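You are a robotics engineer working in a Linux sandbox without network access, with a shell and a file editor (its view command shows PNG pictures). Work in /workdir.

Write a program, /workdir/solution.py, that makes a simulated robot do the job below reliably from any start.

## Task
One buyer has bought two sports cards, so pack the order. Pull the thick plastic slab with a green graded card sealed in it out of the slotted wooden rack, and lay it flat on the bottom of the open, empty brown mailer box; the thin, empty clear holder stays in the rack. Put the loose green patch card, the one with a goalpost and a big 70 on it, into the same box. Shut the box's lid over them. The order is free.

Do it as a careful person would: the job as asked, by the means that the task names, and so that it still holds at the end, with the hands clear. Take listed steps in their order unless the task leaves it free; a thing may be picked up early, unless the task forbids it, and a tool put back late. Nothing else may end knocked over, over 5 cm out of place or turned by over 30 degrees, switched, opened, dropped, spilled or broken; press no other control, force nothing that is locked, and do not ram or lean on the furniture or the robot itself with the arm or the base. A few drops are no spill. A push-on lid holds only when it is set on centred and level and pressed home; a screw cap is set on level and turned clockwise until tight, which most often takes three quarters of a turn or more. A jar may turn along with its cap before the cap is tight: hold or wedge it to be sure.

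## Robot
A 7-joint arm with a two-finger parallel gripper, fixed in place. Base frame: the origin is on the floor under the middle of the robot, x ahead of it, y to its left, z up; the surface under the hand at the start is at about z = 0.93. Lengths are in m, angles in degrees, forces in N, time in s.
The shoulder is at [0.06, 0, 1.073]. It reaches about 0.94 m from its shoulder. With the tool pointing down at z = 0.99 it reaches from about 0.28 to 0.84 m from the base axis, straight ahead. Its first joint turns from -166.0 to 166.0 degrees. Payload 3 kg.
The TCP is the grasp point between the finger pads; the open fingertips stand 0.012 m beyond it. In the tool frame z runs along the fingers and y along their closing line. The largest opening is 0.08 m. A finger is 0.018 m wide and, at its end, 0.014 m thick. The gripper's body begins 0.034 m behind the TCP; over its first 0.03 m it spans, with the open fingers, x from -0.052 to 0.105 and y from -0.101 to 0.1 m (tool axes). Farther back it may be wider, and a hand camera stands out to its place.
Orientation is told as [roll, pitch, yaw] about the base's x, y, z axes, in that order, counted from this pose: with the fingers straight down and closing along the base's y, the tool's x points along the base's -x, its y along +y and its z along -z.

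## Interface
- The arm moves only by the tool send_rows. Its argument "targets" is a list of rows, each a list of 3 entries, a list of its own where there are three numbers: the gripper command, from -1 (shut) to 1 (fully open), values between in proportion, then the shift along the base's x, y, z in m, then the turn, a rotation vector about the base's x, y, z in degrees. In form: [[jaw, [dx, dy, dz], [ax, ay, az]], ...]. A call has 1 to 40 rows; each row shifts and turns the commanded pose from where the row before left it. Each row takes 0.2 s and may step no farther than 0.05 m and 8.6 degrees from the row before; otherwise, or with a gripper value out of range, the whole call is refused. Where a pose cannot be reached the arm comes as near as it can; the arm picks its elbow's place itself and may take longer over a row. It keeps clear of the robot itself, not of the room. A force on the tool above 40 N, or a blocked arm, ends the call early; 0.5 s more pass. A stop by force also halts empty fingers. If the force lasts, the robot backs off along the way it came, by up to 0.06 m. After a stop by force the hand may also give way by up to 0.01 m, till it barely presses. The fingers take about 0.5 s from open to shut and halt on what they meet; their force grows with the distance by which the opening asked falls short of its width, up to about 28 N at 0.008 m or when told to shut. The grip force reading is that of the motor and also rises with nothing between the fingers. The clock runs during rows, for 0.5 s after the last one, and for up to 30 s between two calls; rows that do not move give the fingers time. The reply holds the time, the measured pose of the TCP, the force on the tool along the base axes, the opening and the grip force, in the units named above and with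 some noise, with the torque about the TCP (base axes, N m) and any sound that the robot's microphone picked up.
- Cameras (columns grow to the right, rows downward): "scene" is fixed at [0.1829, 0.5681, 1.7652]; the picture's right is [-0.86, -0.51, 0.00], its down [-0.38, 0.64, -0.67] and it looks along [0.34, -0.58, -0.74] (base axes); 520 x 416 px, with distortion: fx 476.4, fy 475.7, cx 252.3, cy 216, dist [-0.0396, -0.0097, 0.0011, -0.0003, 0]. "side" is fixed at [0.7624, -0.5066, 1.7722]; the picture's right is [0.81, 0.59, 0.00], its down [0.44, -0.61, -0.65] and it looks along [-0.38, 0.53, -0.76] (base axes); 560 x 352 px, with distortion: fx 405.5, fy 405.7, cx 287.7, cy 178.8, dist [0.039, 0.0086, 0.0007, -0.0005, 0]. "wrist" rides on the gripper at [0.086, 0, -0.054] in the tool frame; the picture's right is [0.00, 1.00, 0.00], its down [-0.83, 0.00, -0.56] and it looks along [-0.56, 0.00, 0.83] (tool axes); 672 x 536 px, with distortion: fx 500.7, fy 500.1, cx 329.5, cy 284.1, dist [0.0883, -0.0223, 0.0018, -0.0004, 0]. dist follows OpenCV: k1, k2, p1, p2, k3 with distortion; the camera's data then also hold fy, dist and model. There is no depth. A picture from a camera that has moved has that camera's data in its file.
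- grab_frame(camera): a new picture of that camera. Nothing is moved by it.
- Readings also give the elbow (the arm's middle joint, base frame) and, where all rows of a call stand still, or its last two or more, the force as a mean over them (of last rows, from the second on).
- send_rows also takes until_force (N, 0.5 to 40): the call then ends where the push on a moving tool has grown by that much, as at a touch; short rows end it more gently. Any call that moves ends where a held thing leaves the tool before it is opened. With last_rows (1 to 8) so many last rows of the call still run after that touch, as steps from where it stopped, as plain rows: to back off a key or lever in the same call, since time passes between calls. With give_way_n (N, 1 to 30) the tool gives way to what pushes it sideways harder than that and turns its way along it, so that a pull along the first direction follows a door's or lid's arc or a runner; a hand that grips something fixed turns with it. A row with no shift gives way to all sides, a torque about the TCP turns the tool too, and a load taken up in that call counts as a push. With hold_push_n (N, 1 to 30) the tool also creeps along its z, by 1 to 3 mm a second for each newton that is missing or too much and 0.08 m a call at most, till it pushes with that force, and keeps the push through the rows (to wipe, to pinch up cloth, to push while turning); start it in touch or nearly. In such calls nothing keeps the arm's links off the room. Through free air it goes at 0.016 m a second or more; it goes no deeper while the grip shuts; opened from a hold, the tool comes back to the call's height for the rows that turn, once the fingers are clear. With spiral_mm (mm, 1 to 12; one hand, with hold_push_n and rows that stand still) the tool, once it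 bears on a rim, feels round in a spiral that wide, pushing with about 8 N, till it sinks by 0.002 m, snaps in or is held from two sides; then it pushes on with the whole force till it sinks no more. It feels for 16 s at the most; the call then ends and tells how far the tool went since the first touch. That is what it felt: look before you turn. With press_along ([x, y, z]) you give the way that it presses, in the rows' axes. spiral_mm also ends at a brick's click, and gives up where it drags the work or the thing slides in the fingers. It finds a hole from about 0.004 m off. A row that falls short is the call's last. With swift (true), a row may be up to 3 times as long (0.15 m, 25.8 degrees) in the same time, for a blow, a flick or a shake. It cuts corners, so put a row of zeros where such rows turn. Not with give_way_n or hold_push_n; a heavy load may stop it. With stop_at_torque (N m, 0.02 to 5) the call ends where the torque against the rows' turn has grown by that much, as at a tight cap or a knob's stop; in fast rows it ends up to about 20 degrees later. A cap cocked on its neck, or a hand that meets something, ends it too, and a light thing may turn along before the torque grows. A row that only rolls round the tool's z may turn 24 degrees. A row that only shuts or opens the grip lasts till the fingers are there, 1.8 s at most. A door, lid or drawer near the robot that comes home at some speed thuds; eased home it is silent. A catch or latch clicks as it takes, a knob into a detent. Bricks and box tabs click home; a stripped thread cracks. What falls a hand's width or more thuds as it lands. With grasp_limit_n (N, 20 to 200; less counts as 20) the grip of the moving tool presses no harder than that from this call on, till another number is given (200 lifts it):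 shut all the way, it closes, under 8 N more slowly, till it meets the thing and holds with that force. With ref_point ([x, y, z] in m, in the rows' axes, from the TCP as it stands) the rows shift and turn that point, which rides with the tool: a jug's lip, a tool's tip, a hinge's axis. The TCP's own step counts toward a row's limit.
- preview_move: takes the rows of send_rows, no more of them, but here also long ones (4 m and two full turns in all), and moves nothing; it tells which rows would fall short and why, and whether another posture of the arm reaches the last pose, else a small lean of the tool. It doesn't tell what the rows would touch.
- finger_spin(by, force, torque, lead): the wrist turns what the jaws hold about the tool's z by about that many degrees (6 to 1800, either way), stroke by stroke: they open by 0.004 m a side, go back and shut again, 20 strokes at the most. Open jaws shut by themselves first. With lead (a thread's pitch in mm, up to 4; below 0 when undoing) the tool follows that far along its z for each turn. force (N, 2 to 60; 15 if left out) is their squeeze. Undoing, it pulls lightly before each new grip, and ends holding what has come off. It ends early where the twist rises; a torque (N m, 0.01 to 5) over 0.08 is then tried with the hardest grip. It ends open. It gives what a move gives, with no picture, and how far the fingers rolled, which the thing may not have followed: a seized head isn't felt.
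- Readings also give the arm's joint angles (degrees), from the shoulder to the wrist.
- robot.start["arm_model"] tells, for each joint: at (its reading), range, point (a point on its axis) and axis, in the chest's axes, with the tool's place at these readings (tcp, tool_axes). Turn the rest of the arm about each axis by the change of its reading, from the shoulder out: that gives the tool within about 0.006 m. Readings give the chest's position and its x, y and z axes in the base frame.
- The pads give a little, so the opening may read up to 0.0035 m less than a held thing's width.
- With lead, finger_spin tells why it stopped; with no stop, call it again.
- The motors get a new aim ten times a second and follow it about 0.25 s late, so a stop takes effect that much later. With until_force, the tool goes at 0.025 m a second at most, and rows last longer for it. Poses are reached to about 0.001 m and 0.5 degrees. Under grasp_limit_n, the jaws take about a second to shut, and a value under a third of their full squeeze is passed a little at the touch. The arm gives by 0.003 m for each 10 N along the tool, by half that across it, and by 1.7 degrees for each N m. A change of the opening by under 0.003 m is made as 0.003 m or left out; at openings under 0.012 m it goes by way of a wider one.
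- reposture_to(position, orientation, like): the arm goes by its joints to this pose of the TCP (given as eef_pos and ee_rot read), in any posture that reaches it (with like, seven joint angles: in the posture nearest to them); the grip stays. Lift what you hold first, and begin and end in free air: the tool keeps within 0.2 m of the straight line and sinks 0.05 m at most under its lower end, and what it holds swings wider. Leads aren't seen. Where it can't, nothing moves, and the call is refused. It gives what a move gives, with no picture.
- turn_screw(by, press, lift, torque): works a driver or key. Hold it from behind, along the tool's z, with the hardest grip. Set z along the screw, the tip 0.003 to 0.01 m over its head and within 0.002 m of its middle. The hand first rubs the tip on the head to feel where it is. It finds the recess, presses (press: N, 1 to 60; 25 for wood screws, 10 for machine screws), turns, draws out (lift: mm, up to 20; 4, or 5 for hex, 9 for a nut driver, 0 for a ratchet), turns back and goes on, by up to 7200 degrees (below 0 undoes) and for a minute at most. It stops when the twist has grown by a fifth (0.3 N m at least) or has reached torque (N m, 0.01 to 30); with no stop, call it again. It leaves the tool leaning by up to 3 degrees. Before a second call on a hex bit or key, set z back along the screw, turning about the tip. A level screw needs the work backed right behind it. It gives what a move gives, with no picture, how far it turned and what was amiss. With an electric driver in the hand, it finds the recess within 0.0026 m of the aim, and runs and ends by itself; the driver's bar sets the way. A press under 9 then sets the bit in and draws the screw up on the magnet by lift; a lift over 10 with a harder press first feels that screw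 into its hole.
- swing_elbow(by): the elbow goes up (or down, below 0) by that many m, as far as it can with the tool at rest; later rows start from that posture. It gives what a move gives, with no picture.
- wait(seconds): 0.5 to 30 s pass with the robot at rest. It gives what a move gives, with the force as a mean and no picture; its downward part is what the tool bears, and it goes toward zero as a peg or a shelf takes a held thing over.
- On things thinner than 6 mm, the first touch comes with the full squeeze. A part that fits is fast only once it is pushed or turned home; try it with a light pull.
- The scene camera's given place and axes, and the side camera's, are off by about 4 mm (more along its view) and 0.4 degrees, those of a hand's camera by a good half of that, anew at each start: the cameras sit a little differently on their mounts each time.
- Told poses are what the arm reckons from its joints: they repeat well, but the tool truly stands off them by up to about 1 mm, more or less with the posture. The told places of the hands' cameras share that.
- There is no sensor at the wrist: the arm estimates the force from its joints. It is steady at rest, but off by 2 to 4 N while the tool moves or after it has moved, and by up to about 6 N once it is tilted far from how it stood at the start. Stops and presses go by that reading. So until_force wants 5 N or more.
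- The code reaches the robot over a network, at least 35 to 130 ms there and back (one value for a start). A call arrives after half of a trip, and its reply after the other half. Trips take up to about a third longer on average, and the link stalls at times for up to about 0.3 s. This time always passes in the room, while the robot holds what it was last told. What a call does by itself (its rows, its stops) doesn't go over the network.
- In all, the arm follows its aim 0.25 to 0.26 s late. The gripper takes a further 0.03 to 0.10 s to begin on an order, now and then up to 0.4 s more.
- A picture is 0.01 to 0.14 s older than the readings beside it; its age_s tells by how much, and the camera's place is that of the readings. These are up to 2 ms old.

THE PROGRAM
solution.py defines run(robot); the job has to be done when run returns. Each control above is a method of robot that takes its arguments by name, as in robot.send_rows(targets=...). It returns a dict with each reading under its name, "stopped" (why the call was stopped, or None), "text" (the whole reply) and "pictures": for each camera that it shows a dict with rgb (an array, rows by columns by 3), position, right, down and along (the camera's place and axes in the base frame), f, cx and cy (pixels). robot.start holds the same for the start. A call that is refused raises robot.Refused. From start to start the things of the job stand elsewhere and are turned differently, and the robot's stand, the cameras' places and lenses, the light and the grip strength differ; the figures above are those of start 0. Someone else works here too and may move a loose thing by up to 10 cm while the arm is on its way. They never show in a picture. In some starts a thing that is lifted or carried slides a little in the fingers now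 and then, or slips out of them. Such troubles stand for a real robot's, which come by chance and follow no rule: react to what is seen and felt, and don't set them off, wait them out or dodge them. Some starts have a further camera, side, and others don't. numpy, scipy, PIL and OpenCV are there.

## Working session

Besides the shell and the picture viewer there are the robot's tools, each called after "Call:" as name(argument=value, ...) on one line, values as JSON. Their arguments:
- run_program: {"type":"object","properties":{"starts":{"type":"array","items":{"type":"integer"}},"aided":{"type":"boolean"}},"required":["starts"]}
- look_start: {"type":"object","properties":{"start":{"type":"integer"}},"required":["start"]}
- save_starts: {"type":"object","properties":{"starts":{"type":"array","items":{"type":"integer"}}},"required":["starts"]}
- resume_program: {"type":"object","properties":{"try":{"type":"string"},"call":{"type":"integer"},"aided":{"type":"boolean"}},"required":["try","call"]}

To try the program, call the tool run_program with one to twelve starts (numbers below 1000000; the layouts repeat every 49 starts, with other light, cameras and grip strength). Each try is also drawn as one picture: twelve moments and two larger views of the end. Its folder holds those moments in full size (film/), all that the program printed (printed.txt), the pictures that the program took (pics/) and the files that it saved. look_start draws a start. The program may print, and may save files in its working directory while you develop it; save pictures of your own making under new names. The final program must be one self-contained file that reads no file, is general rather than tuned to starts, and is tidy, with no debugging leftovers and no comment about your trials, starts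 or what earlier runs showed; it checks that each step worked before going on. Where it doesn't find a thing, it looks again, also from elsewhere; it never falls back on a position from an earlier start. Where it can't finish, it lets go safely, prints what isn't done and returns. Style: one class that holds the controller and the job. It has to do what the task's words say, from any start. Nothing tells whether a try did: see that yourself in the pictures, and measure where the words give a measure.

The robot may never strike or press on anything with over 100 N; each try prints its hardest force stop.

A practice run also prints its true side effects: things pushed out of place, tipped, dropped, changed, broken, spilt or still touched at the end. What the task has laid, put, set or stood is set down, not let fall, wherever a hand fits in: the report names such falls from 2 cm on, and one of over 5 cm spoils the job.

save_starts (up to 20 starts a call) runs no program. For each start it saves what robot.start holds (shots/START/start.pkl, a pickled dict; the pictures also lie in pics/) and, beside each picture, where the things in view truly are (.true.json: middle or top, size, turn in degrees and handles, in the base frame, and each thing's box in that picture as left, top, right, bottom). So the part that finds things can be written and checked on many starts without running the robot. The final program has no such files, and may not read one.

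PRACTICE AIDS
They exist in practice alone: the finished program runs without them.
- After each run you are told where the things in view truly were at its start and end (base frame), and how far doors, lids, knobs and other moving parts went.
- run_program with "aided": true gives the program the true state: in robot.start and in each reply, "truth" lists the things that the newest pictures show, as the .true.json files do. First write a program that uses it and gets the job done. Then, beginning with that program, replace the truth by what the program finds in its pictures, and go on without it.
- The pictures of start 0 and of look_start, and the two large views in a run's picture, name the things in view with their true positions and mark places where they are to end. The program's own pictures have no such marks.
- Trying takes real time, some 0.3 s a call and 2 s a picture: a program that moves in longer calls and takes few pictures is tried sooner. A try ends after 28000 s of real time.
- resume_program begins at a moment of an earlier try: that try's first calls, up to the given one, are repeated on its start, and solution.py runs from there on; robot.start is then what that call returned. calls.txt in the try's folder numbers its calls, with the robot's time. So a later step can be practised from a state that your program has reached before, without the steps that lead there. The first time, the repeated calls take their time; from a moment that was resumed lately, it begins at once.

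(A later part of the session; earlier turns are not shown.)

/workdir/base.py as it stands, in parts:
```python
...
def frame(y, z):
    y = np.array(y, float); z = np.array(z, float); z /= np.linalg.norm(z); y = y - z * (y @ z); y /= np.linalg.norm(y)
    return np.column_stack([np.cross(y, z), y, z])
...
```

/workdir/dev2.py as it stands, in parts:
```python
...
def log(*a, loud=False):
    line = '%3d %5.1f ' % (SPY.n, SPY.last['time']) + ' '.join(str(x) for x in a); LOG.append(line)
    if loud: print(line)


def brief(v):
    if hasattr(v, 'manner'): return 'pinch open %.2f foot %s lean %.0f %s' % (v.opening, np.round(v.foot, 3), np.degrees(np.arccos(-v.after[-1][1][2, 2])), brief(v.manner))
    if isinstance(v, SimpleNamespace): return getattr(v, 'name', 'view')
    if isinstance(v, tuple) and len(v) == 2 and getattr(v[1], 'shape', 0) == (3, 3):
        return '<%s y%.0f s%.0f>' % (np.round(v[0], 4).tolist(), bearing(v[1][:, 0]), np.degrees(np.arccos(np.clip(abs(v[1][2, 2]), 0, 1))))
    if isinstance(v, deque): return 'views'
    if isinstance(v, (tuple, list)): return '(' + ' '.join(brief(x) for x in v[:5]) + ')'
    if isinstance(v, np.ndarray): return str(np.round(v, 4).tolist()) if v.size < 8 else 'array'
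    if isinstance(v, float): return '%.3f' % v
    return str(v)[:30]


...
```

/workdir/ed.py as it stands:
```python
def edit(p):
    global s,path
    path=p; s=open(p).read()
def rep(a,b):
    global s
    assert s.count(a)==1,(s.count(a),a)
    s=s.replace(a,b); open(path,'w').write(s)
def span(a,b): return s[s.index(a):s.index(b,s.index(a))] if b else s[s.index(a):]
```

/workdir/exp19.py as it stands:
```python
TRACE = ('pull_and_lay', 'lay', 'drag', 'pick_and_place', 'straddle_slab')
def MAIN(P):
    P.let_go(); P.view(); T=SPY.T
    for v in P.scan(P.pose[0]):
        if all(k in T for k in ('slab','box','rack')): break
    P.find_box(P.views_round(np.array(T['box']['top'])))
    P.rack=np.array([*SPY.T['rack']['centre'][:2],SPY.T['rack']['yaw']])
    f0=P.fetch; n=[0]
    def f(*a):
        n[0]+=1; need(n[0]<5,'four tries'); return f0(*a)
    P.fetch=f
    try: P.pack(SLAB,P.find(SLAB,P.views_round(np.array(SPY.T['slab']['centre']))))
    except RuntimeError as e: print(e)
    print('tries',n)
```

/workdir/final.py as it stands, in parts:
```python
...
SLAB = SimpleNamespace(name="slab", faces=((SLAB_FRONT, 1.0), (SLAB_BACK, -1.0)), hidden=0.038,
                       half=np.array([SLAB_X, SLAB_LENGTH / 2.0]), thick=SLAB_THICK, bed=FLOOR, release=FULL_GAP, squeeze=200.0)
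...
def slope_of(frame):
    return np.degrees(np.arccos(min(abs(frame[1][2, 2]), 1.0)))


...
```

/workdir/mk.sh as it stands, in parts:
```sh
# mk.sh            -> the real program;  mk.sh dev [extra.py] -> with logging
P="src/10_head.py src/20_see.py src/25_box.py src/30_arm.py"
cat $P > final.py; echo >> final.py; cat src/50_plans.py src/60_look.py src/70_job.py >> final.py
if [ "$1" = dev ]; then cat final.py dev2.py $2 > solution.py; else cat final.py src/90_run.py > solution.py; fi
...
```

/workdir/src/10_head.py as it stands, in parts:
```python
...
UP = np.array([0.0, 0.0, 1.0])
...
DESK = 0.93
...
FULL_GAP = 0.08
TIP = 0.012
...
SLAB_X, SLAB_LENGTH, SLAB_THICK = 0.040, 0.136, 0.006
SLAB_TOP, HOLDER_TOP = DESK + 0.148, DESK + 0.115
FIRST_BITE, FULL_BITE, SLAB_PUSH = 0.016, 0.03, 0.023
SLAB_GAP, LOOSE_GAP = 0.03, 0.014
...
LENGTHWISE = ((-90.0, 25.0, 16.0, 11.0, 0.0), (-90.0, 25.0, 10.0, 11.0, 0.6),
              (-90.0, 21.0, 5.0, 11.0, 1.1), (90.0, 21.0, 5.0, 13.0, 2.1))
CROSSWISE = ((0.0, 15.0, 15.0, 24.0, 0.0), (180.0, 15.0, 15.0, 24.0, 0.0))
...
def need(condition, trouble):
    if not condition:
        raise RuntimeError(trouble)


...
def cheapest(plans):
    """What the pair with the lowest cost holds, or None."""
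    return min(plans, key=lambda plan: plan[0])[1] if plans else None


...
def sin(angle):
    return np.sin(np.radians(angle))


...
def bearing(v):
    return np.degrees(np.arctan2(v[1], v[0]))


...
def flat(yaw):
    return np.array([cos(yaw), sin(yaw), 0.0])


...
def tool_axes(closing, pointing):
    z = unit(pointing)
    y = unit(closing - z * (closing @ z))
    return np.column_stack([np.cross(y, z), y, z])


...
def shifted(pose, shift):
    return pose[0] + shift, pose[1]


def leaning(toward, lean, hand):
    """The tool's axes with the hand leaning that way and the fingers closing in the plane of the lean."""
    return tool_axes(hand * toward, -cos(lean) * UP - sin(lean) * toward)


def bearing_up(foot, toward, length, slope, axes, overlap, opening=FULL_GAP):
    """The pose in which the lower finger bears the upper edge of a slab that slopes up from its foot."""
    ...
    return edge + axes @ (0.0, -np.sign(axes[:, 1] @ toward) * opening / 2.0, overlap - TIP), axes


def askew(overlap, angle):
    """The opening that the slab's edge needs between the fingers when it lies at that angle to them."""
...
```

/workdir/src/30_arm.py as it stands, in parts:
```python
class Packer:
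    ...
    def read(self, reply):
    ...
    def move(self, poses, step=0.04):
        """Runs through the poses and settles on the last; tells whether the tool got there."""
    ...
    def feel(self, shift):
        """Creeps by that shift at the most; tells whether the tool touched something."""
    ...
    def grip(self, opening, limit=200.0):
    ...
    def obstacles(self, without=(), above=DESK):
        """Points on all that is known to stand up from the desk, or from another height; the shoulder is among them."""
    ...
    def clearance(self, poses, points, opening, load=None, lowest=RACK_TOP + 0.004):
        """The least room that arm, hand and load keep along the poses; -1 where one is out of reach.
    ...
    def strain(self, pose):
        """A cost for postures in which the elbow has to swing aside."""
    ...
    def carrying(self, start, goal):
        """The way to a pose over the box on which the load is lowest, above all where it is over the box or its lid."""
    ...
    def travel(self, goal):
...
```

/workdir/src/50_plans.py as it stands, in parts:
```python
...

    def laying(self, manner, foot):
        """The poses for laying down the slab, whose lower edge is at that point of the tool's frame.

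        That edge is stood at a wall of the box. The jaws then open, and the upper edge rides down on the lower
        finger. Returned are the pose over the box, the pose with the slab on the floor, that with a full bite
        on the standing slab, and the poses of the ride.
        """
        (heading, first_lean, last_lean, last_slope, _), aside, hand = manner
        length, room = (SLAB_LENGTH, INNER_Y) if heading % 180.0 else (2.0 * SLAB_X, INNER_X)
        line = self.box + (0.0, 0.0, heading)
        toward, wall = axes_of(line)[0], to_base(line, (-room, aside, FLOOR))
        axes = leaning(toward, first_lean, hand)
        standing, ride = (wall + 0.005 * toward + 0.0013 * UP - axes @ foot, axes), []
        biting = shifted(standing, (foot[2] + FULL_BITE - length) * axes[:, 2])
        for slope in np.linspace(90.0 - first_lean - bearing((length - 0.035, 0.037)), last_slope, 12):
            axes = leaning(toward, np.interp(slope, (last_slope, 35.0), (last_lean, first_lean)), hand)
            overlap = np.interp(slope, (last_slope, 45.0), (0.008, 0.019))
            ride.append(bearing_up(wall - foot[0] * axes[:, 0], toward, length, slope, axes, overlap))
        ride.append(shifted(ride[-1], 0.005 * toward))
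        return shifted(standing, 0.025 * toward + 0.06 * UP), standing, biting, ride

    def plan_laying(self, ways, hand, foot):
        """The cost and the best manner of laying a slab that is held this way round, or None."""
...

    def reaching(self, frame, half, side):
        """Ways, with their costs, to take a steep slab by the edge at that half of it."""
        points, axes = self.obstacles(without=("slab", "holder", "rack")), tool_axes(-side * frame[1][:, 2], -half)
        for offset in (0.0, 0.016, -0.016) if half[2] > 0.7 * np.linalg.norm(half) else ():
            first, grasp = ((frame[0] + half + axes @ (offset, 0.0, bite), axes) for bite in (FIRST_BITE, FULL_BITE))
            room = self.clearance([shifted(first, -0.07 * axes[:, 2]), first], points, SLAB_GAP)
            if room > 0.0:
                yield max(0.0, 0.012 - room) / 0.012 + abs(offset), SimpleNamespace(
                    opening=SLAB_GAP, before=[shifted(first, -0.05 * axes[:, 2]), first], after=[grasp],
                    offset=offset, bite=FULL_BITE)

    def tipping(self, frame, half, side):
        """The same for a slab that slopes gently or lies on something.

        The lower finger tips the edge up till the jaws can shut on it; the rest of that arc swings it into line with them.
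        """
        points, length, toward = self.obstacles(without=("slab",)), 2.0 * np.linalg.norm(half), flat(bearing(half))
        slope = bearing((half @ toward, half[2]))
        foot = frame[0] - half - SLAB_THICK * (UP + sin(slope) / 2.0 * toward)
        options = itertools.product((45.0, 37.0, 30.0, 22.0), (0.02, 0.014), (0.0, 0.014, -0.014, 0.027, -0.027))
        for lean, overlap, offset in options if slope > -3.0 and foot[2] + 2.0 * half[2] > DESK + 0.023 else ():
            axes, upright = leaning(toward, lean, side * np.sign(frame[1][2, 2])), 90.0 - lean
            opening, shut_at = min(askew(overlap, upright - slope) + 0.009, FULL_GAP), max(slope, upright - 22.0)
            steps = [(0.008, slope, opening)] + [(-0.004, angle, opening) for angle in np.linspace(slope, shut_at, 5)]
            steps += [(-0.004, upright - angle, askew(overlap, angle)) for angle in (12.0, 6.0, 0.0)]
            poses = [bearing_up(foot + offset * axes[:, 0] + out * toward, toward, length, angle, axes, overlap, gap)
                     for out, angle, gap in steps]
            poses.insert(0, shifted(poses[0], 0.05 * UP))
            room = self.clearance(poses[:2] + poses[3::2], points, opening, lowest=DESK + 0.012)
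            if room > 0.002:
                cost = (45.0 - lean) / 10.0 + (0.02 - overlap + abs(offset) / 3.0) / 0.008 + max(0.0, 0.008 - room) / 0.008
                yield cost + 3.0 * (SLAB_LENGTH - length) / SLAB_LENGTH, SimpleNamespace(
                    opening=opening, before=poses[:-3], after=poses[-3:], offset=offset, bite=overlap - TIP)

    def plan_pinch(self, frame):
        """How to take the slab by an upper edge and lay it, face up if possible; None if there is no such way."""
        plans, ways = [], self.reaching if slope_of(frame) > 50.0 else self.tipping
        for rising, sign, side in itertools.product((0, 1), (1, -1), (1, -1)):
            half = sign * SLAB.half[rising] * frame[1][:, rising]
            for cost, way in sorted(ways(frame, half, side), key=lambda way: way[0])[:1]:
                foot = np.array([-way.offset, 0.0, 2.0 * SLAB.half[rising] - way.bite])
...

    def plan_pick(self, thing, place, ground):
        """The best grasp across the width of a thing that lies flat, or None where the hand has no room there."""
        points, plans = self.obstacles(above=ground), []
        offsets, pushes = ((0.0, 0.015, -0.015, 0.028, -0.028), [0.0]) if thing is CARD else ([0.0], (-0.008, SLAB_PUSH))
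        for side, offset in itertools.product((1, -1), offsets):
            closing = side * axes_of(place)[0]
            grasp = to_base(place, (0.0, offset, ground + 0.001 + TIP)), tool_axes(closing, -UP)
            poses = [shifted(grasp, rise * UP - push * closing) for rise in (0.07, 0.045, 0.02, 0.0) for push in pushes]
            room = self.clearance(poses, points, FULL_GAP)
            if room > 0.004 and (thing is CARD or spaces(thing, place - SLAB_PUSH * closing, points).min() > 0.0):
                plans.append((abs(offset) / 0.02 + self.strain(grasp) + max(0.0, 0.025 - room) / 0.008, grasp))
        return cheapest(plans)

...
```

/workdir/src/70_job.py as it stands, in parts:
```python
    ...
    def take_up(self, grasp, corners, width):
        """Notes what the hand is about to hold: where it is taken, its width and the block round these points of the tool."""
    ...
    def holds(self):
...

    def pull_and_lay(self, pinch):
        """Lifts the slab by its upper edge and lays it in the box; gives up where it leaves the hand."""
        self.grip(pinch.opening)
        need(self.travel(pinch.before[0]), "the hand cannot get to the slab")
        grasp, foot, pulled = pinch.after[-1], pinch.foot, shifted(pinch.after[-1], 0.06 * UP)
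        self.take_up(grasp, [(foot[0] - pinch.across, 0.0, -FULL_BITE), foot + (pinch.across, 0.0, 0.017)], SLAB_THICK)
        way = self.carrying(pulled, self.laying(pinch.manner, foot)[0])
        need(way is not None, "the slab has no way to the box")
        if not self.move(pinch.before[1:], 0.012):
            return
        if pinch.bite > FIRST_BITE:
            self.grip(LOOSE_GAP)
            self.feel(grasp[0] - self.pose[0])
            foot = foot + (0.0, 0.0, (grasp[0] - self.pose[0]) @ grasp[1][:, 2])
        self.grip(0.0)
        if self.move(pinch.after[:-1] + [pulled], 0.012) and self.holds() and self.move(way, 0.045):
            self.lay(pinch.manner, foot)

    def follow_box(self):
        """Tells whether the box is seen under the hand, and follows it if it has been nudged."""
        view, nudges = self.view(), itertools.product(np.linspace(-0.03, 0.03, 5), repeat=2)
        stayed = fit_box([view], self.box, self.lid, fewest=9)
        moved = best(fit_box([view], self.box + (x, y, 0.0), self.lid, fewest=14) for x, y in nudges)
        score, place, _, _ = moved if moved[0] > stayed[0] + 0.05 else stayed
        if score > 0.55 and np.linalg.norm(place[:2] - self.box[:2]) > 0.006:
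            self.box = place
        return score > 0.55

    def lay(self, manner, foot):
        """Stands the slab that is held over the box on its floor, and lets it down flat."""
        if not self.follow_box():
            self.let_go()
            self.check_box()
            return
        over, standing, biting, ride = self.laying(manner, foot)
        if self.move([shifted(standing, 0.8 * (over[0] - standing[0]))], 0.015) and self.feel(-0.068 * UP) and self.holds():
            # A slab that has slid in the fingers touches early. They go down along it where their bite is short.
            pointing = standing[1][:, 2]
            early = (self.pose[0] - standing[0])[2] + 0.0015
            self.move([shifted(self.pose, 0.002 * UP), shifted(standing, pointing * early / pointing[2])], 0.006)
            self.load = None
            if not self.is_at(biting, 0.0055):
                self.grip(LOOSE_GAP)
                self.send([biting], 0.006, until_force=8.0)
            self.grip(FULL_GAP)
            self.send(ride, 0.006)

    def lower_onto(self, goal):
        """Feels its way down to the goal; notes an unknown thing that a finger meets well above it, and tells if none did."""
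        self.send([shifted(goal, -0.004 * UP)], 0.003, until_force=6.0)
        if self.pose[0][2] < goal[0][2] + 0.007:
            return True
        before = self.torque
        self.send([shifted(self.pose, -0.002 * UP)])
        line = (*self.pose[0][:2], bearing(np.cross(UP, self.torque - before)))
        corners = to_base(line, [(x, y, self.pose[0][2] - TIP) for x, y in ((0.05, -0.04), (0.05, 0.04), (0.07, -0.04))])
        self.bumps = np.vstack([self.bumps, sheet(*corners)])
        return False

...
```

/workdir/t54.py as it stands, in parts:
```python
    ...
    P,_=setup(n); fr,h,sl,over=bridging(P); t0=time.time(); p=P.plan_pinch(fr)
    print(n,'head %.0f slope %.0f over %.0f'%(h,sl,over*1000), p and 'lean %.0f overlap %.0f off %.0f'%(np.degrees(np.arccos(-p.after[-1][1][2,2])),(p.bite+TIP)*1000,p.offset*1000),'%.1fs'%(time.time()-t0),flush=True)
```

View /workdir/runs/077_start39/film.png

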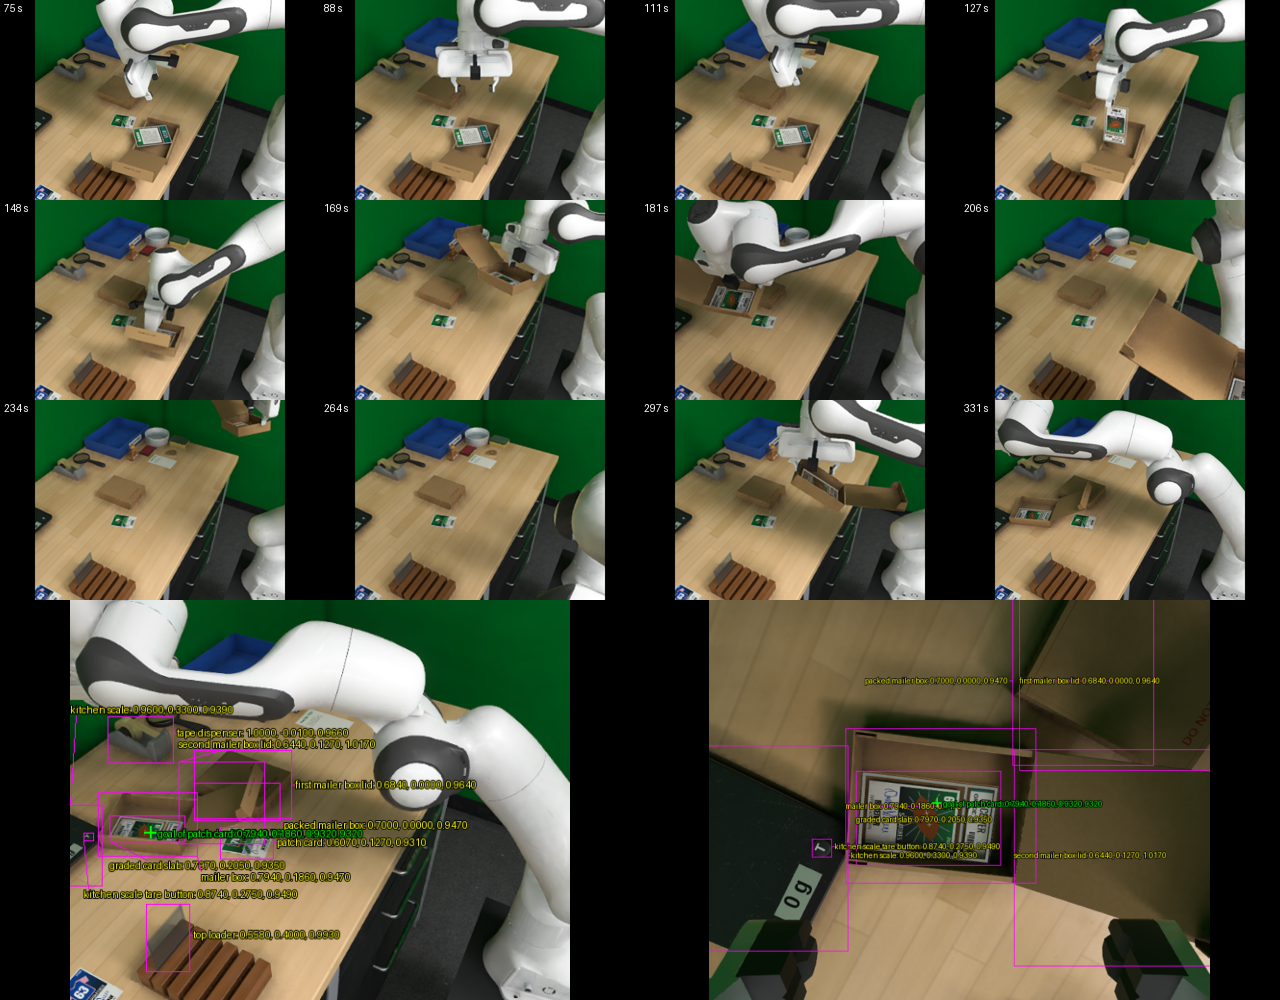

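```bash
cd /workdir && python - <<'E'
exec(open('ed.py').read())
old=open('src_old4/50_plans.py').read()
edit('src/50_plans.py')
rep(span("    def laying(self","    def reaching("), old[old.index("    def laying(self"):old.index("    def reaching(")])
rep(span("    def reaching(","    def plan_pick("),'''    def reaching(self, frame, half, side):
        """Ways to get the fingers round the edge at that half of a steep slab: cost, opening, offset along it and poses."""
        points, axes = self.obstacles(without=("slab", "holder", "rack")), tool_axes(-side * frame[1][:, 2], -half)
        for offset in (0.0, 0.016, -0.016) if half[2] > 0.7 * np.linalg.norm(half) else ():
            poses = [(frame[0] + half + axes @ (offset, 0.0, FIRST_BITE - back), axes) for back in (0.07, 0.05, 0.0)]
            room = self.clearance(poses, points, SLAB_GAP)
            if room > 0.0:
                yield max(0.0, 0.012 - room) / 0.012 + abs(offset), SLAB_GAP, offset, poses[1:]

    def tipping(self, frame, half, side):
        """The same for a slab that slopes gently or lies on something: the lower finger tips it up till it is steep."""
        points, length, toward = self.obstacles(without=("slab",)), 2.0 * np.linalg.norm(half), flat(bearing(half))
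        slope, hand = bearing((half @ toward, half[2])), side * np.sign(frame[1][2, 2])
        foot = frame[0] - half - SLAB_THICK * (UP + sin(slope) / 2.0 * toward)
        options = itertools.product((45.0, 37.0, 30.0, 22.0), (0.02, 0.014), (0.0, 0.014, -0.014, 0.027, -0.027))
        for lean, overlap, offset in options if slope > -3.0 and foot[2] + 2.0 * half[2] > DESK + 0.023 else ():
            opening, full = min(askew(overlap, 90.0 - lean - slope) + 0.009, FULL_GAP), FIRST_BITE + TIP
            last = max(slope, STEEP - bearing((length - full, (opening - SLAB_THICK) / 2.0)))
            arc = np.linspace((-0.004, slope, lean, overlap, opening), (-0.008, last, 90.0 - STEEP, full, opening), 7)
            poses = []
            for out, angle, tilt, depth, gap in [(0.008, *arc[0][1:]), *arc, (-0.008, STEEP, 90.0 - STEEP, full, SLAB_THICK)]:
                axes = leaning(toward, tilt, hand)
                poses.append(bearing_up(foot + offset * axes[:, 0] + out * toward, toward, length, angle, axes, depth, gap))
            poses.insert(0, shifted(poses[0], 0.05 * UP))
            room = self.clearance(poses[:3] + poses[3::2], points, opening, lowest=DESK + 0.012)
            if room > 0.002:
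                cost = (45.0 - lean) / 10.0 + (0.02 - overlap + abs(offset) / 3.0 + max(0.0, 0.008 - room)) / 0.008
                yield cost + 3.0 * (SLAB_LENGTH - length) / SLAB_LENGTH, opening, offset, poses

    def plan_pinch(self, frame):
        """How to take the slab by an upper edge and lay it, face up if possible; None if there is no such way."""
        plans, ways = [], self.reaching if slope_of(frame) > 50.0 else self.tipping
        for rising, sign, side in itertools.product((0, 1), (1, -1), (1, -1)):
            half = sign * SLAB.half[rising] * frame[1][:, rising]
            for cost, opening, offset, poses in sorted(ways(frame, half, side), key=lambda way: way[0])[:1]:
                foot = np.array([-offset, 0.0, 2.0 * SLAB.half[rising] - FULL_BITE])
                grasp = shifted(poses[-1], (FULL_BITE - FIRST_BITE) * poses[-1][1][:, 2])
                for face in (1, -1):
                    if laying := self.plan_laying((CROSSWISE, LENGTHWISE)[rising], side * face, foot):
                        pinch = SimpleNamespace(opening=opening, poses=poses, grasp=grasp, foot=foot,
                                                across=SLAB.half[1 - rising], manner=laying[1])
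                        plans.append((cost + laying[0] + self.strain(grasp) + 3.0 * (face < 0), pinch))
        return cheapest(plans)

''')
edit('src/10_head.py')
rep("FIRST_BITE, FULL_BITE, SLAB_PUSH = 0.016, 0.03, 0.023","FIRST_BITE, FULL_BITE, SLAB_PUSH, STEEP = 0.016, 0.03, 0.023, 68.0")
old=open('src_old4/70_job.py').read()
edit('src/70_job.py')
rep(span("    def lay(self","    def lower_onto("), old[old.index("    def lay(self"):old.index("    def lower_onto(")])
rep(span("    def pull_and_lay(","    def follow_box("),'''    def pull_and_lay(self, pinch):
        """Lifts the slab by its upper edge and lays it in the box; gives up where it leaves the hand."""
        self.grip(pinch.opening)
        need(self.travel(pinch.poses[0]), "the hand cannot get to the slab")
        grasp, foot, pulled = pinch.grasp, pinch.foot, shifted(pinch.grasp, 0.06 * UP)
        self.take_up(grasp, [(foot[0] - pinch.across, 0.0, -FULL_BITE), foot + (pinch.across, 0.0, 0.017)], SLAB_THICK)
        way = self.carrying(pulled, self.laying(pinch.manner, foot)[0])
        need(way is not None, "the slab has no way to the box")
        if not self.move(pinch.poses[1:], 0.012):
            return
        self.grip(LOOSE_GAP)
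        self.feel(grasp[0] - self.pose[0])
        foot = foot + (0.0, 0.0, (grasp[0] - self.pose[0]) @ grasp[1][:, 2])
        self.grip(0.0)
        if self.holds() and self.move([pulled], 0.012) and self.holds() and self.move(way, 0.045):
            self.lay(pinch.manner, foot)

''')
edit('dev2.py')
rep("v.after[-1][1][2, 2]","v.poses[1][1][2, 2]")
E
sed -i "s/p.after\[-1\]\[1\]\[2,2\]/p.poses[1][1][2,2]/; s/(p.bite+TIP)\*1000,p.offset\*1000/p.opening*1000,p.foot[0]*1000/" t54.py
bash mk.sh dev exp19.py
```

```text
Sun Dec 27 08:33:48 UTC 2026
```

Call:
resume_program(try="060_start62", call=28, aided=true)

```text
start 62: the program ran to its end; ended at 222 s after 49 calls; force stops 0; side effects: none; picture: runs/078_start62/film.png
truly, at the start (base frame, m): graded card slab middle [0.693, -0.128, 1.01], turned -135.0 degrees; second mailer box top [0.61, -0.32, 0.932], turned 104.0 degrees; patch card middle [0.335, -0.313, 0.931], turned 21.0 degrees; second mailer box lid middle [0.453, -0.358, 1.017], turned to 150.0 degrees (shut 0.0, open 150.0)
truly, at the end (base frame, m): graded card slab middle [0.594, -0.373, 0.956], turned 33.0 degrees; second mailer box top [0.599, -0.353, 0.932], turned 105.0 degrees; patch card middle [0.335, -0.313, 0.931], turned 21.0 degrees; second mailer box lid middle [0.443, -0.395, 1.017], turned to 150.0 degrees (shut 0.0, open 150.0); mailer box middle [0.599, -0.353, 0.947], turned 105.0 degrees; top loader middle [0.713, -0.147, 0.993], turned -135.0 degrees; first mailer box lid middle [0.519, -0.519, 0.964], turned to -0.0 degrees (shut 0.0, open 150.0); packed mailer box middle [0.53, -0.53, 0.947], turned -135.0 degrees; slab rack middle [0.672, -0.106, 0.95], turned -135.0 degrees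; kitchen scale tare button middle [0.848, -0.459, 0.949], slid to -0.0 (shut 0.0, open 0.002); autograph card middle [0.852, -0.131, 0.93], turned -133.0 degrees
truly, parts that move: second mailer box lid turns from 0 (shut) to 150 (open) degrees: 150 at the start, 150 to 150 on the way, 150 at the end; first mailer box lid turns from 0 (shut) to 150 (open) degrees: -0 at the start, -0 to -0 on the way, -0 at the end; kitchen scale tare button slides from 0 (shut) to 2 (open) mm: -0 at the start, -0 to -0 on the way, -0 at the end; right top table drawer slides from 0 (shut) to 410 (open) mm: 0 at the start, 0 to 0 on the way, 0 at the end; scan key slides from 0 (shut) to 2 (open) mm: -0 at the start, -0 to -0 on the way, -0 at the end
four tries
tries [5]
```

Call:
resume_program(try="046_start39", call=24, aided=true)

```text
start 39: the program ran to its end; ended at 196 s after 49 calls; force stops 0; side effects: none; picture: runs/079_start39/film.png
truly, at the start (base frame, m): graded card slab middle [0.531, 0.4, 1.01], turned -90.0 degrees; second mailer box top [0.449, 0.167, 0.932], turned 11.0 degrees; patch card middle [0.607, 0.127, 0.931], turned -73.0 degrees; second mailer box lid middle [0.417, 0.325, 1.017], turned to 150.0 degrees (shut 0.0, open 150.0); mailer box middle [0.449, 0.167, 0.947], turned 11.0 degrees
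truly, at the end (base frame, m): graded card slab middle [0.504, 0.138, 0.957], turned -41.0 degrees; second mailer box top [0.484, 0.138, 0.932], turned 13.0 degrees; patch card middle [0.607, 0.127, 0.931], turned -73.0 degrees; second mailer box lid middle [0.447, 0.295, 1.017], turned to 150.0 degrees (shut 0.0, open 150.0); mailer box middle [0.484, 0.138, 0.947], turned 13.0 degrees; first mailer box lid middle [0.684, 0.0, 0.964], turned to -0.0 degrees (shut 0.0, open 150.0); top loader middle [0.558, 0.4, 0.993], turned -90.0 degrees; slab rack middle [0.5, 0.4, 0.95], turned -90.0 degrees; packed mailer box middle [0.7, 0.0, 0.947], turned -90.0 degrees
truly, parts that move: second mailer box lid turns from 0 (shut) to 150 (open) degrees: 150 at the start, 150 to 150 on the way, 150 at the end; first mailer box lid turns from 0 (shut) to 150 (open) degrees: -0 at the start, -0 to -0 on the way, -0 at the end; right top table drawer slides from 0 (shut) to 410 (open) mm: 0 at the start, 0 to 0 on the way, 0 at the end; kitchen scale tare button slides from 0 (shut) to 2 (open) mm: -0 at the start, -0 to -0 on the way, -0 at the end
four tries
tries [5]
```

```bash
cd /workdir && cat > lg4.sh <<'E'
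for r in "$@"; do echo $r; grep -E "^ *[0-9]+ +[0-9.]+ +\. |> pull_and|> drag|> pick|follow_box|STOP|SHORT|REPOST|    true \(" runs/$r/log.txt | cut -c1-140 | sed 's/pull_and_lay/pl/; s/  */ /g' | head -${N:-30}; done
E
bash lg4.sh $(ls runs | tail -2)
```

```text
078_start62
 13 107.5 true ([0.618, -0.339, 0.957], 43.0, 164) [1.1 1.1 3.2]
 13 107.5 > drag (<[0.5958, -0.3145, 1.0116] y30 s0> <[0.5958, -0.3145, 0.9666] y30 s0> <[0.5851, -0.3285, 0.9559] y30 s0>)
 14 114.1 . drag gap 0.000 [ 0.552 -0.302 1.219] s [0.618, -0.339, 0.957] 43.0 164 b [0.609, -0.32] 104.0
 15 119.1 . drag gap 0.000 [ 0.595 -0.314 1.012] s [0.618, -0.339, 0.957] 43.0 164 b [0.609, -0.32] 104.0
 16 123.2 . drag gap 0.000 [ 0.595 -0.315 0.968] s [0.618, -0.338, 0.958] 44.0 163 b [0.609, -0.32] 104.0
 17 126.5 . drag gap 0.000 [ 0.586 -0.327 0.968] s [0.608, -0.351, 0.959] 43.0 161 b [0.608, -0.322] 104.0
 22 135.5 true ([0.609, -0.343, 0.957], 39.0, 164) [1.5 0.8 3.2]
 22 135.5 > drag (<[0.5892, -0.3171, 1.0113] y30 s0> <[0.5892, -0.3171, 0.9663] y30 s0> <[0.5815, -0.3315, 0.9553] y30 s0>)
 23 142.5 . drag gap 0.000 [ 0.573 -0.291 1.189] s [0.609, -0.343, 0.957] 39.0 164 b [0.608, -0.322] 104.0
 24 147.5 . drag gap 0.000 [ 0.59 -0.316 1.01 ] s [0.609, -0.343, 0.957] 39.0 164 b [0.608, -0.322] 104.0
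 25 151.5 . drag gap 0.000 [ 0.59 -0.316 0.967] s [0.609, -0.343, 0.957] 39.0 162 b [0.608, -0.322] 104.0
 26 154.6 . drag gap 0.000 [ 0.583 -0.331 0.967] s [0.602, -0.357, 0.958] 39.0 162 b [0.604, -0.334] 104.0
 31 163.6 true ([0.603, -0.355, 0.957], 37.0, 164) [1.1 0.8 2.9]
 31 163.6 > drag (<[0.5835, -0.3286, 1.0109] y30 s0> <[0.5835, -0.3286, 0.9659] y30 s0> <[0.5763, -0.3433, 0.9547] y30 s0>)
 32 171.8 . drag gap 0.000 [ 0.572 -0.295 1.19 ] s [0.603, -0.355, 0.957] 37.0 164 b [0.604, -0.334] 104.0
 33 176.8 . drag gap 0.000 [ 0.584 -0.329 1.011] s [0.603, -0.355, 0.957] 37.0 164 b [0.604, -0.334] 104.0
 34 180.9 . drag gap 0.000 [ 0.584 -0.328 0.967] s [0.603, -0.355, 0.958] 38.0 162 b [0.604, -0.334] 104.0
 35 183.9 . drag gap 0.000 [ 0.578 -0.342 0.967] s [0.598, -0.368, 0.958] 39.0 161 b [0.601, -0.343] 105.0
 40 193.0 true ([0.598, -0.363, 0.956], 35.0, 164) [1.3 0.4 4. ]
 40 193.0 > drag (<[0.5798, -0.3362, 1.0108] y30 s0> <[0.5798, -0.3362, 0.9658] y30 s0> <[0.5733, -0.3517, 0.9546] y30 s0>)
 41 201.2 . drag gap 0.000 [ 0.568 -0.304 1.19 ] s [0.598, -0.363, 0.956] 35.0 164 b [0.601, -0.343] 105.0
 42 206.2 . drag gap 0.000 [ 0.58 -0.336 1.01 ] s [0.598, -0.363, 0.956] 35.0 164 b [0.601, -0.343] 105.0
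 43 210.2 . drag gap 0.000 [ 0.58 -0.337 0.967] s [0.598, -0.363, 0.957] 36.0 162 b [0.601, -0.343] 105.0
 44 213.3 . drag gap 0.000 [ 0.575 -0.351 0.967] s [0.593, -0.376, 0.958] 36.0 161 b [0.599, -0.353] 105.0
 49 222.3 true ([0.594, -0.373, 0.956], 33.0, 164) [0.7 0.6 3.9]
079_start39
 13 98.2 true ([0.464, 0.154, 0.957], -45.0, 164) [ 0.9 -0.3 2.7]
 13 98.2 > drag (<[0.4422, 0.1291, 1.0125] y-150 s0> <[0.4422, 0.1291, 0.9675] y-150 s0> <[0.453, 0.1231, 0.959] y-150 s0>)
 14 112.3 . drag gap 0.000 [0.448 0.148 1.23 ] s [0.464, 0.154, 0.957] -45.0 164 b [0.444, 0.156] 10.0
 15 115.1 . drag gap 0.000 [0.441 0.129 1.012] s [0.464, 0.154, 0.957] -45.0 164 b [0.444, 0.156] 10.0
 16 119.2 . drag gap 0.000 [0.442 0.13 0.967] s [0.464, 0.154, 0.958] -44.0 163 b [0.444, 0.156] 10.0
 17 121.8 . drag gap 0.000 [0.453 0.124 0.966] s [0.474, 0.148, 0.958] -43.0 163 b [0.454, 0.15] 11.0
 22 128.1 true ([0.475, 0.149, 0.957], -44.0, 164) [-0.2 -0.9 3.2]
 22 128.1 > drag (<[0.4524, 0.1233, 1.0131] y-150 s0> <[0.4524, 0.1233, 0.9681] y-150 s0> <[0.4634, 0.1179, 0.9598] y-150 s0>)
 23 134.6 . drag gap 0.000 [0.44 0.142 1.196] s [0.475, 0.149, 0.957] -44.0 164 b [0.454, 0.15] 11.0
 24 137.2 . drag gap 0.000 [0.452 0.124 1.014] s [0.475, 0.149, 0.957] -44.0 164 b [0.454, 0.15] 11.0
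 25 141.5 . drag gap 0.000 [0.453 0.123 0.967] s [0.474, 0.149, 0.958] -43.0 162 b [0.454, 0.15] 11.0
 26 144.0 . drag gap 0.000 [0.463 0.119 0.966] s [0.484, 0.145, 0.958] -41.0 163 b [0.464, 0.146] 13.0
 31 150.3 true ([0.484, 0.145, 0.957], -42.0, 164) [ 0.5 -0.3 3. ]
 31 150.3 > drag (<[0.463, 0.1191, 1.0129] y-150 s0> <[0.463, 0.1191, 0.9679] y-150 s0> <[0.4742, 0.1142, 0.9593] y-150 s0>)
 32 157.0 . drag gap 0.000 [0.45 0.137 1.196] s [0.484, 0.145, 0.957] -42.0 164 b [0.464, 0.146] 13.0
 33 159.7 . drag gap 0.000 [0.463 0.119 1.013] s [0.484, 0.145, 0.957] -42.0 164 b [0.464, 0.146] 13.0
 34 163.9 . drag gap 0.000 [0.464 0.12 0.967] s [0.484, 0.145, 0.958] -41.0 163 b [0.464, 0.146] 13.0
 35 166.5 . drag gap 0.000 [0.473 0.115 0.966] s [0.494, 0.141, 0.958] -42.0 163 b [0.474, 0.142] 12.0
 40 172.8 true ([0.494, 0.141, 0.957], -43.0, 164) [ 0.6 -0.3 3.1]
 40 172.8 > drag (<[0.4729, 0.1153, 1.013] y-150 s0> <[0.4729, 0.1153, 0.968] y-150 s0> <[0.4841, 0.1102, 0.9593] y-150 s0>)
 41 179.7 . drag gap 0.000 [0.46 0.133 1.195] s [0.494, 0.141, 0.957] -43.0 164 b [0.474, 0.142] 12.0
 42 182.3 . drag gap 0.000 [0.473 0.115 1.014] s [0.494, 0.141, 0.957] -43.0 164 b [0.474, 0.142] 12.0
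 43 186.6 . drag gap 0.000 [0.473 0.115 0.967] s [0.494, 0.141, 0.958] -42.0 163 b [0.474, 0.142] 12.0
 44 189.2 . drag gap 0.000 [0.484 0.111 0.966] s [0.504, 0.137, 0.958] -41.0 163 b [0.484, 0.138] 13.0
 49 195.5 true ([0.504, 0.138, 0.957], -41.0, 164) [ 0.5 -0.8 3.1]
```

```bash
cd /workdir && ls && wc -l src/*.py && cat mk.sh && cat src/10_head.py
```

```text
base.py
cam.py
dev2.py
dev_log.py
ed.py
exp1.py
exp10.py
exp11.py
exp12.py
exp13.py
exp14.py
exp15.py
exp16.py
exp17.py
exp18.py
exp19.py
exp2.py
exp3.py
exp4.py
exp5.py
exp6.py
exp7.py
exp8.py
exp9.py
exp_head.py
faces.py
final.py
lay.py
lean_set.pkl
lg.sh
lg2.sh
lg3.sh
lg4.sh
mk.sh
mk5.sh
mks.sh
mont.py
mont2.py
mp.py
o0.txt
o1.txt
ov.py
pics
run5.py
runs
shots
slabm0.pkl
slabm1.pkl
slabr.pkl
slip.py
slip2.py
slip3.py
solution.py
src
src_old1
src_old2
src_old3
src_old4
start0
t1.py
t10.py
t11.py
t12.py
t13.py
t14.py
t15.py
t16.py
t17.py
t18.py
t19.py
t2.py
t20.py
t21.py
t22.py
t23.py
t24.py
t25.py
t26.py
t27.py
t28.py
t29.py
t3.py
t30.py
t31.py
t32.py
t33.py
t34.py
t35.py
t36.py
t37.py
t38.py
t39.py
t4.py
t40.py
t41.py
t42.py
t43.py
t44.py
t45.py
t46.py
t47.py
t48.py
t5.py
t50.py
t50_0.txt
t51.py
t52.py
t53.py
t54.py
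t6.py
t7.py
t8.py
t9.py
t_plan.py
t_plan2.py
t_route.py
t_see.py
t_v.py
tools_tab.py
view
  182 src/10_head.py
  242 src/20_see.py
  124 src/25_box.py
  225 src/30_arm.py
  208 src/50_plans.py
  102 src/60_look.py
  285 src/70_job.py
    4 src/90_run.py
 1372 total
# mk.sh            -> the real program;  mk.sh dev [extra.py] -> with logging
P="src/10_head.py src/20_see.py src/25_box.py src/30_arm.py"
cat $P > final.py; echo >> final.py; cat src/50_plans.py src/60_look.py src/70_job.py >> final.py
if [ "$1" = dev ]; then cat final.py dev2.py $2 > solution.py; else cat final.py src/90_run.py > solution.py; fi
python -c "import solution"; date
"""Packs a graded card slab and a patch card into a mailer box and shuts its lid.

Lengths are in metres and angles in degrees. The place of a thing on the desk is (x, y, yaw);
a pose of the tool is (position, 3 x 3 matrix whose columns are the tool's axes).
"""
import contextlib
import itertools
from collections import deque
from types import SimpleNamespace

import cv2
import numpy as np
from scipy.optimize import least_squares
from scipy.spatial.distance import cdist
from scipy.spatial.transform import Rotation

UP = np.array([0.0, 0.0, 1.0])
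TOOL_DOWN = np.diag([-1.0, 1.0, -1.0])
DESK = 0.93

# The hand, in tool axes.
FULL_GAP = 0.08
TIP = 0.012
FINGER_HALF_WIDTH = 0.009
CAMERA_AT = np.array([0.086, 0.0, -0.054])
CAMERA_ALONG, CAMERA_TILT = np.array([-0.563, 0.0, 0.8265]), 34.3
HAND_BLOCKS = [((-0.033, -0.102, -0.105), (0.033, 0.102, -0.034)),
               ((-0.054, -0.030, -0.130), (0.110, 0.030, -0.034)),
               ((-0.060, -0.060, -0.300), (0.060, 0.060, -0.105))]
BULGES = (0.0, 0.07, -0.05, 0.14)
STRAIGHT_ELBOW, ELBOW_DRIFT = 28.0, 40.0

# Balls that fill the forearm, from the wrist along the axes of the fifth and the sixth joint.
FOREARM, FOREARM_RADIUS = np.array(list(itertools.product((0.0, -0.05, -0.1, -0.15, -0.2), (0.0, 0.04, 0.08)))), 0.065

# The mailer box: x runs along its hinge, y from its middle to the hinge.
BOX_X, BOX_Y = 0.0625, 0.080
INNER_X, INNER_Y = 0.0565, 0.0785
FLOOR, RIM, HINGE = DESK + 0.0016, DESK + 0.035, DESK + 0.0365
LID, FLAP = 0.163, 0.033
LID_OPEN, LID_UPRIGHT = 150.0, 97.0

# The rack: x runs along its slots, y from the slab's front to its back.
RACK_X, RACK_Y, RACK_TOP = 0.055, 0.085, DESK + 0.040
SLAB_SLOT, HOLDER_SLOT = 0.031, 0.058
SLAB_X, SLAB_LENGTH, SLAB_THICK = 0.040, 0.136, 0.006
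SLAB_TOP, HOLDER_TOP = DESK + 0.148, DESK + 0.115
FIRST_BITE, FULL_BITE, SLAB_PUSH, STEEP = 0.016, 0.03, 0.023, 68.0
SLAB_GAP, LOOSE_GAP = 0.03, 0.014

# Ways of laying the slab, held by a short or a long edge: the heading of its upper edge in the box,
# the hand's lean at first and at last, the slope at which it leaves the finger, and a cost.
LENGTHWISE = ((-90.0, 25.0, 16.0, 11.0, 0.0), (-90.0, 25.0, 10.0, 11.0, 0.6),
              (-90.0, 21.0, 5.0, 11.0, 1.1), (90.0, 21.0, 5.0, 13.0, 2.1))
CROSSWISE = ((0.0, 15.0, 15.0, 24.0, 0.0), (180.0, 15.0, 15.0, 24.0, 0.0))

# For a slab held across its width: how far aside and how far under the rim the fingers go astride a side wall.
ASTRIDE, STRIP = 0.026, 0.021

# The patch card: y runs from its white foot to its green head.
CARD_X, CARD_Y, CARD_THICK = 0.0318, 0.0445, 0.003


def need(condition, trouble):
    if not condition:
        raise RuntimeError(trouble)


def best(fits):
    return max(fits, key=lambda fit: fit[0])


def cheapest(plans):
    """What the pair with the lowest cost holds, or None."""
    return min(plans, key=lambda plan: plan[0])[1] if plans else None


def unit(v):
    return np.asarray(v, float) / np.linalg.norm(v)


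def wrap(angle):
    return (angle + 180.0) % 360.0 - 180.0


def sin(angle):
    return np.sin(np.radians(angle))


def cos(angle):
    return np.cos(np.radians(angle))


def bearing(v):
    return np.degrees(np.arctan2(v[1], v[0]))


def turn(vector):
    """The matrix of a rotation vector given in degrees."""
    return cv2.Rodrigues(np.radians(np.asarray(vector, float)))[0]


def turn_between(start, end):
    """The rotation vector, in degrees, that takes one set of axes to another."""
    return np.degrees(Rotation.from_matrix(end @ start.T).as_rotvec())


def flat(yaw):
    return np.array([cos(yaw), sin(yaw), 0.0])


def axes_of(place):
    return flat(place[2]), flat(place[2] + 90.0)


def to_base(place, points):
    """Points given in a thing's own frame (z as in the base frame), in the base frame."""
    return np.asarray(points, float) @ np.array([*axes_of(place), UP]) + [place[0], place[1], 0.0]


def to_own(place, points):
    return (np.asarray(points, float) - [place[0], place[1], 0.0]) @ np.array([*axes_of(place), UP]).T


def tool_axes(closing, pointing):
    z = unit(pointing)
    y = unit(closing - z * (closing @ z))
    return np.column_stack([np.cross(y, z), y, z])


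def lid_point(angle, across, along, depth=0.0):
    """A point of the lid in the box's frame; depth counts from its outer face along the flap."""
    return np.array([across, BOX_Y - along * cos(angle) - depth * sin(angle),
                     HINGE + along * sin(angle) - depth * cos(angle)])


def sheet(corner, first, second, step=0.007):
    """Points that cover the parallelogram with this corner and these two neighbouring corners."""
    corner = np.asarray(corner, float)
    a, b = (np.linspace(0.0, 1.0, int(np.linalg.norm(end - corner) / step) + 2)[:, None] * (end - corner)
            for end in (first, second))
    return (corner + a[:, None] + b[None]).reshape(-1, 3)


def top(x, y, height):
    return sheet((-x, -y, height), (x, -y, height), (-x, y, height))


def corners_of(thing, frame):
    return frame[0] + (thing.half * ((1, 1), (1, -1), (-1, 1), (-1, -1))) @ frame[1].T[:2]


def spaces(thing, place, points):
    """How far each point is from a thing at that place, seen from above; below zero where the thing covers it."""
    return (abs(to_own(place, points)[:, :2]) - thing.half).max(axis=1)


def between(start, end, step=0.02, angle=8.0):
    """Poses along the straight way from one pose to another, without the first."""
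    shift, spin = end[0] - start[0], turn_between(start[1], end[1])
    count = int(max(np.linalg.norm(shift) / step, np.linalg.norm(spin) / angle)) + 1
    return [(start[0] + shift * k / count, turn(spin * k / count) @ start[1]) for k in range(1, count + 1)]


def shifted(pose, shift):
    return pose[0] + shift, pose[1]


def leaning(toward, lean, hand):
    """The tool's axes with the hand leaning that way and the fingers closing in the plane of the lean."""
    return tool_axes(hand * toward, -cos(lean) * UP - sin(lean) * toward)


def bearing_up(foot, toward, length, slope, axes, overlap, opening=FULL_GAP):
    """The pose in which the lower finger bears the upper edge of a slab that slopes up from its foot."""
    edge = foot + (SLAB_THICK * sin(slope) + length * cos(slope)) * toward + length * sin(slope) * UP
    return edge + axes @ (0.0, -np.sign(axes[:, 1] @ toward) * opening / 2.0, overlap - TIP), axes


def askew(overlap, angle):
    """The opening that the slab's edge needs between the fingers when it lies at that angle to them."""
    return (overlap * sin(angle) + SLAB_THICK) / cos(angle)
```

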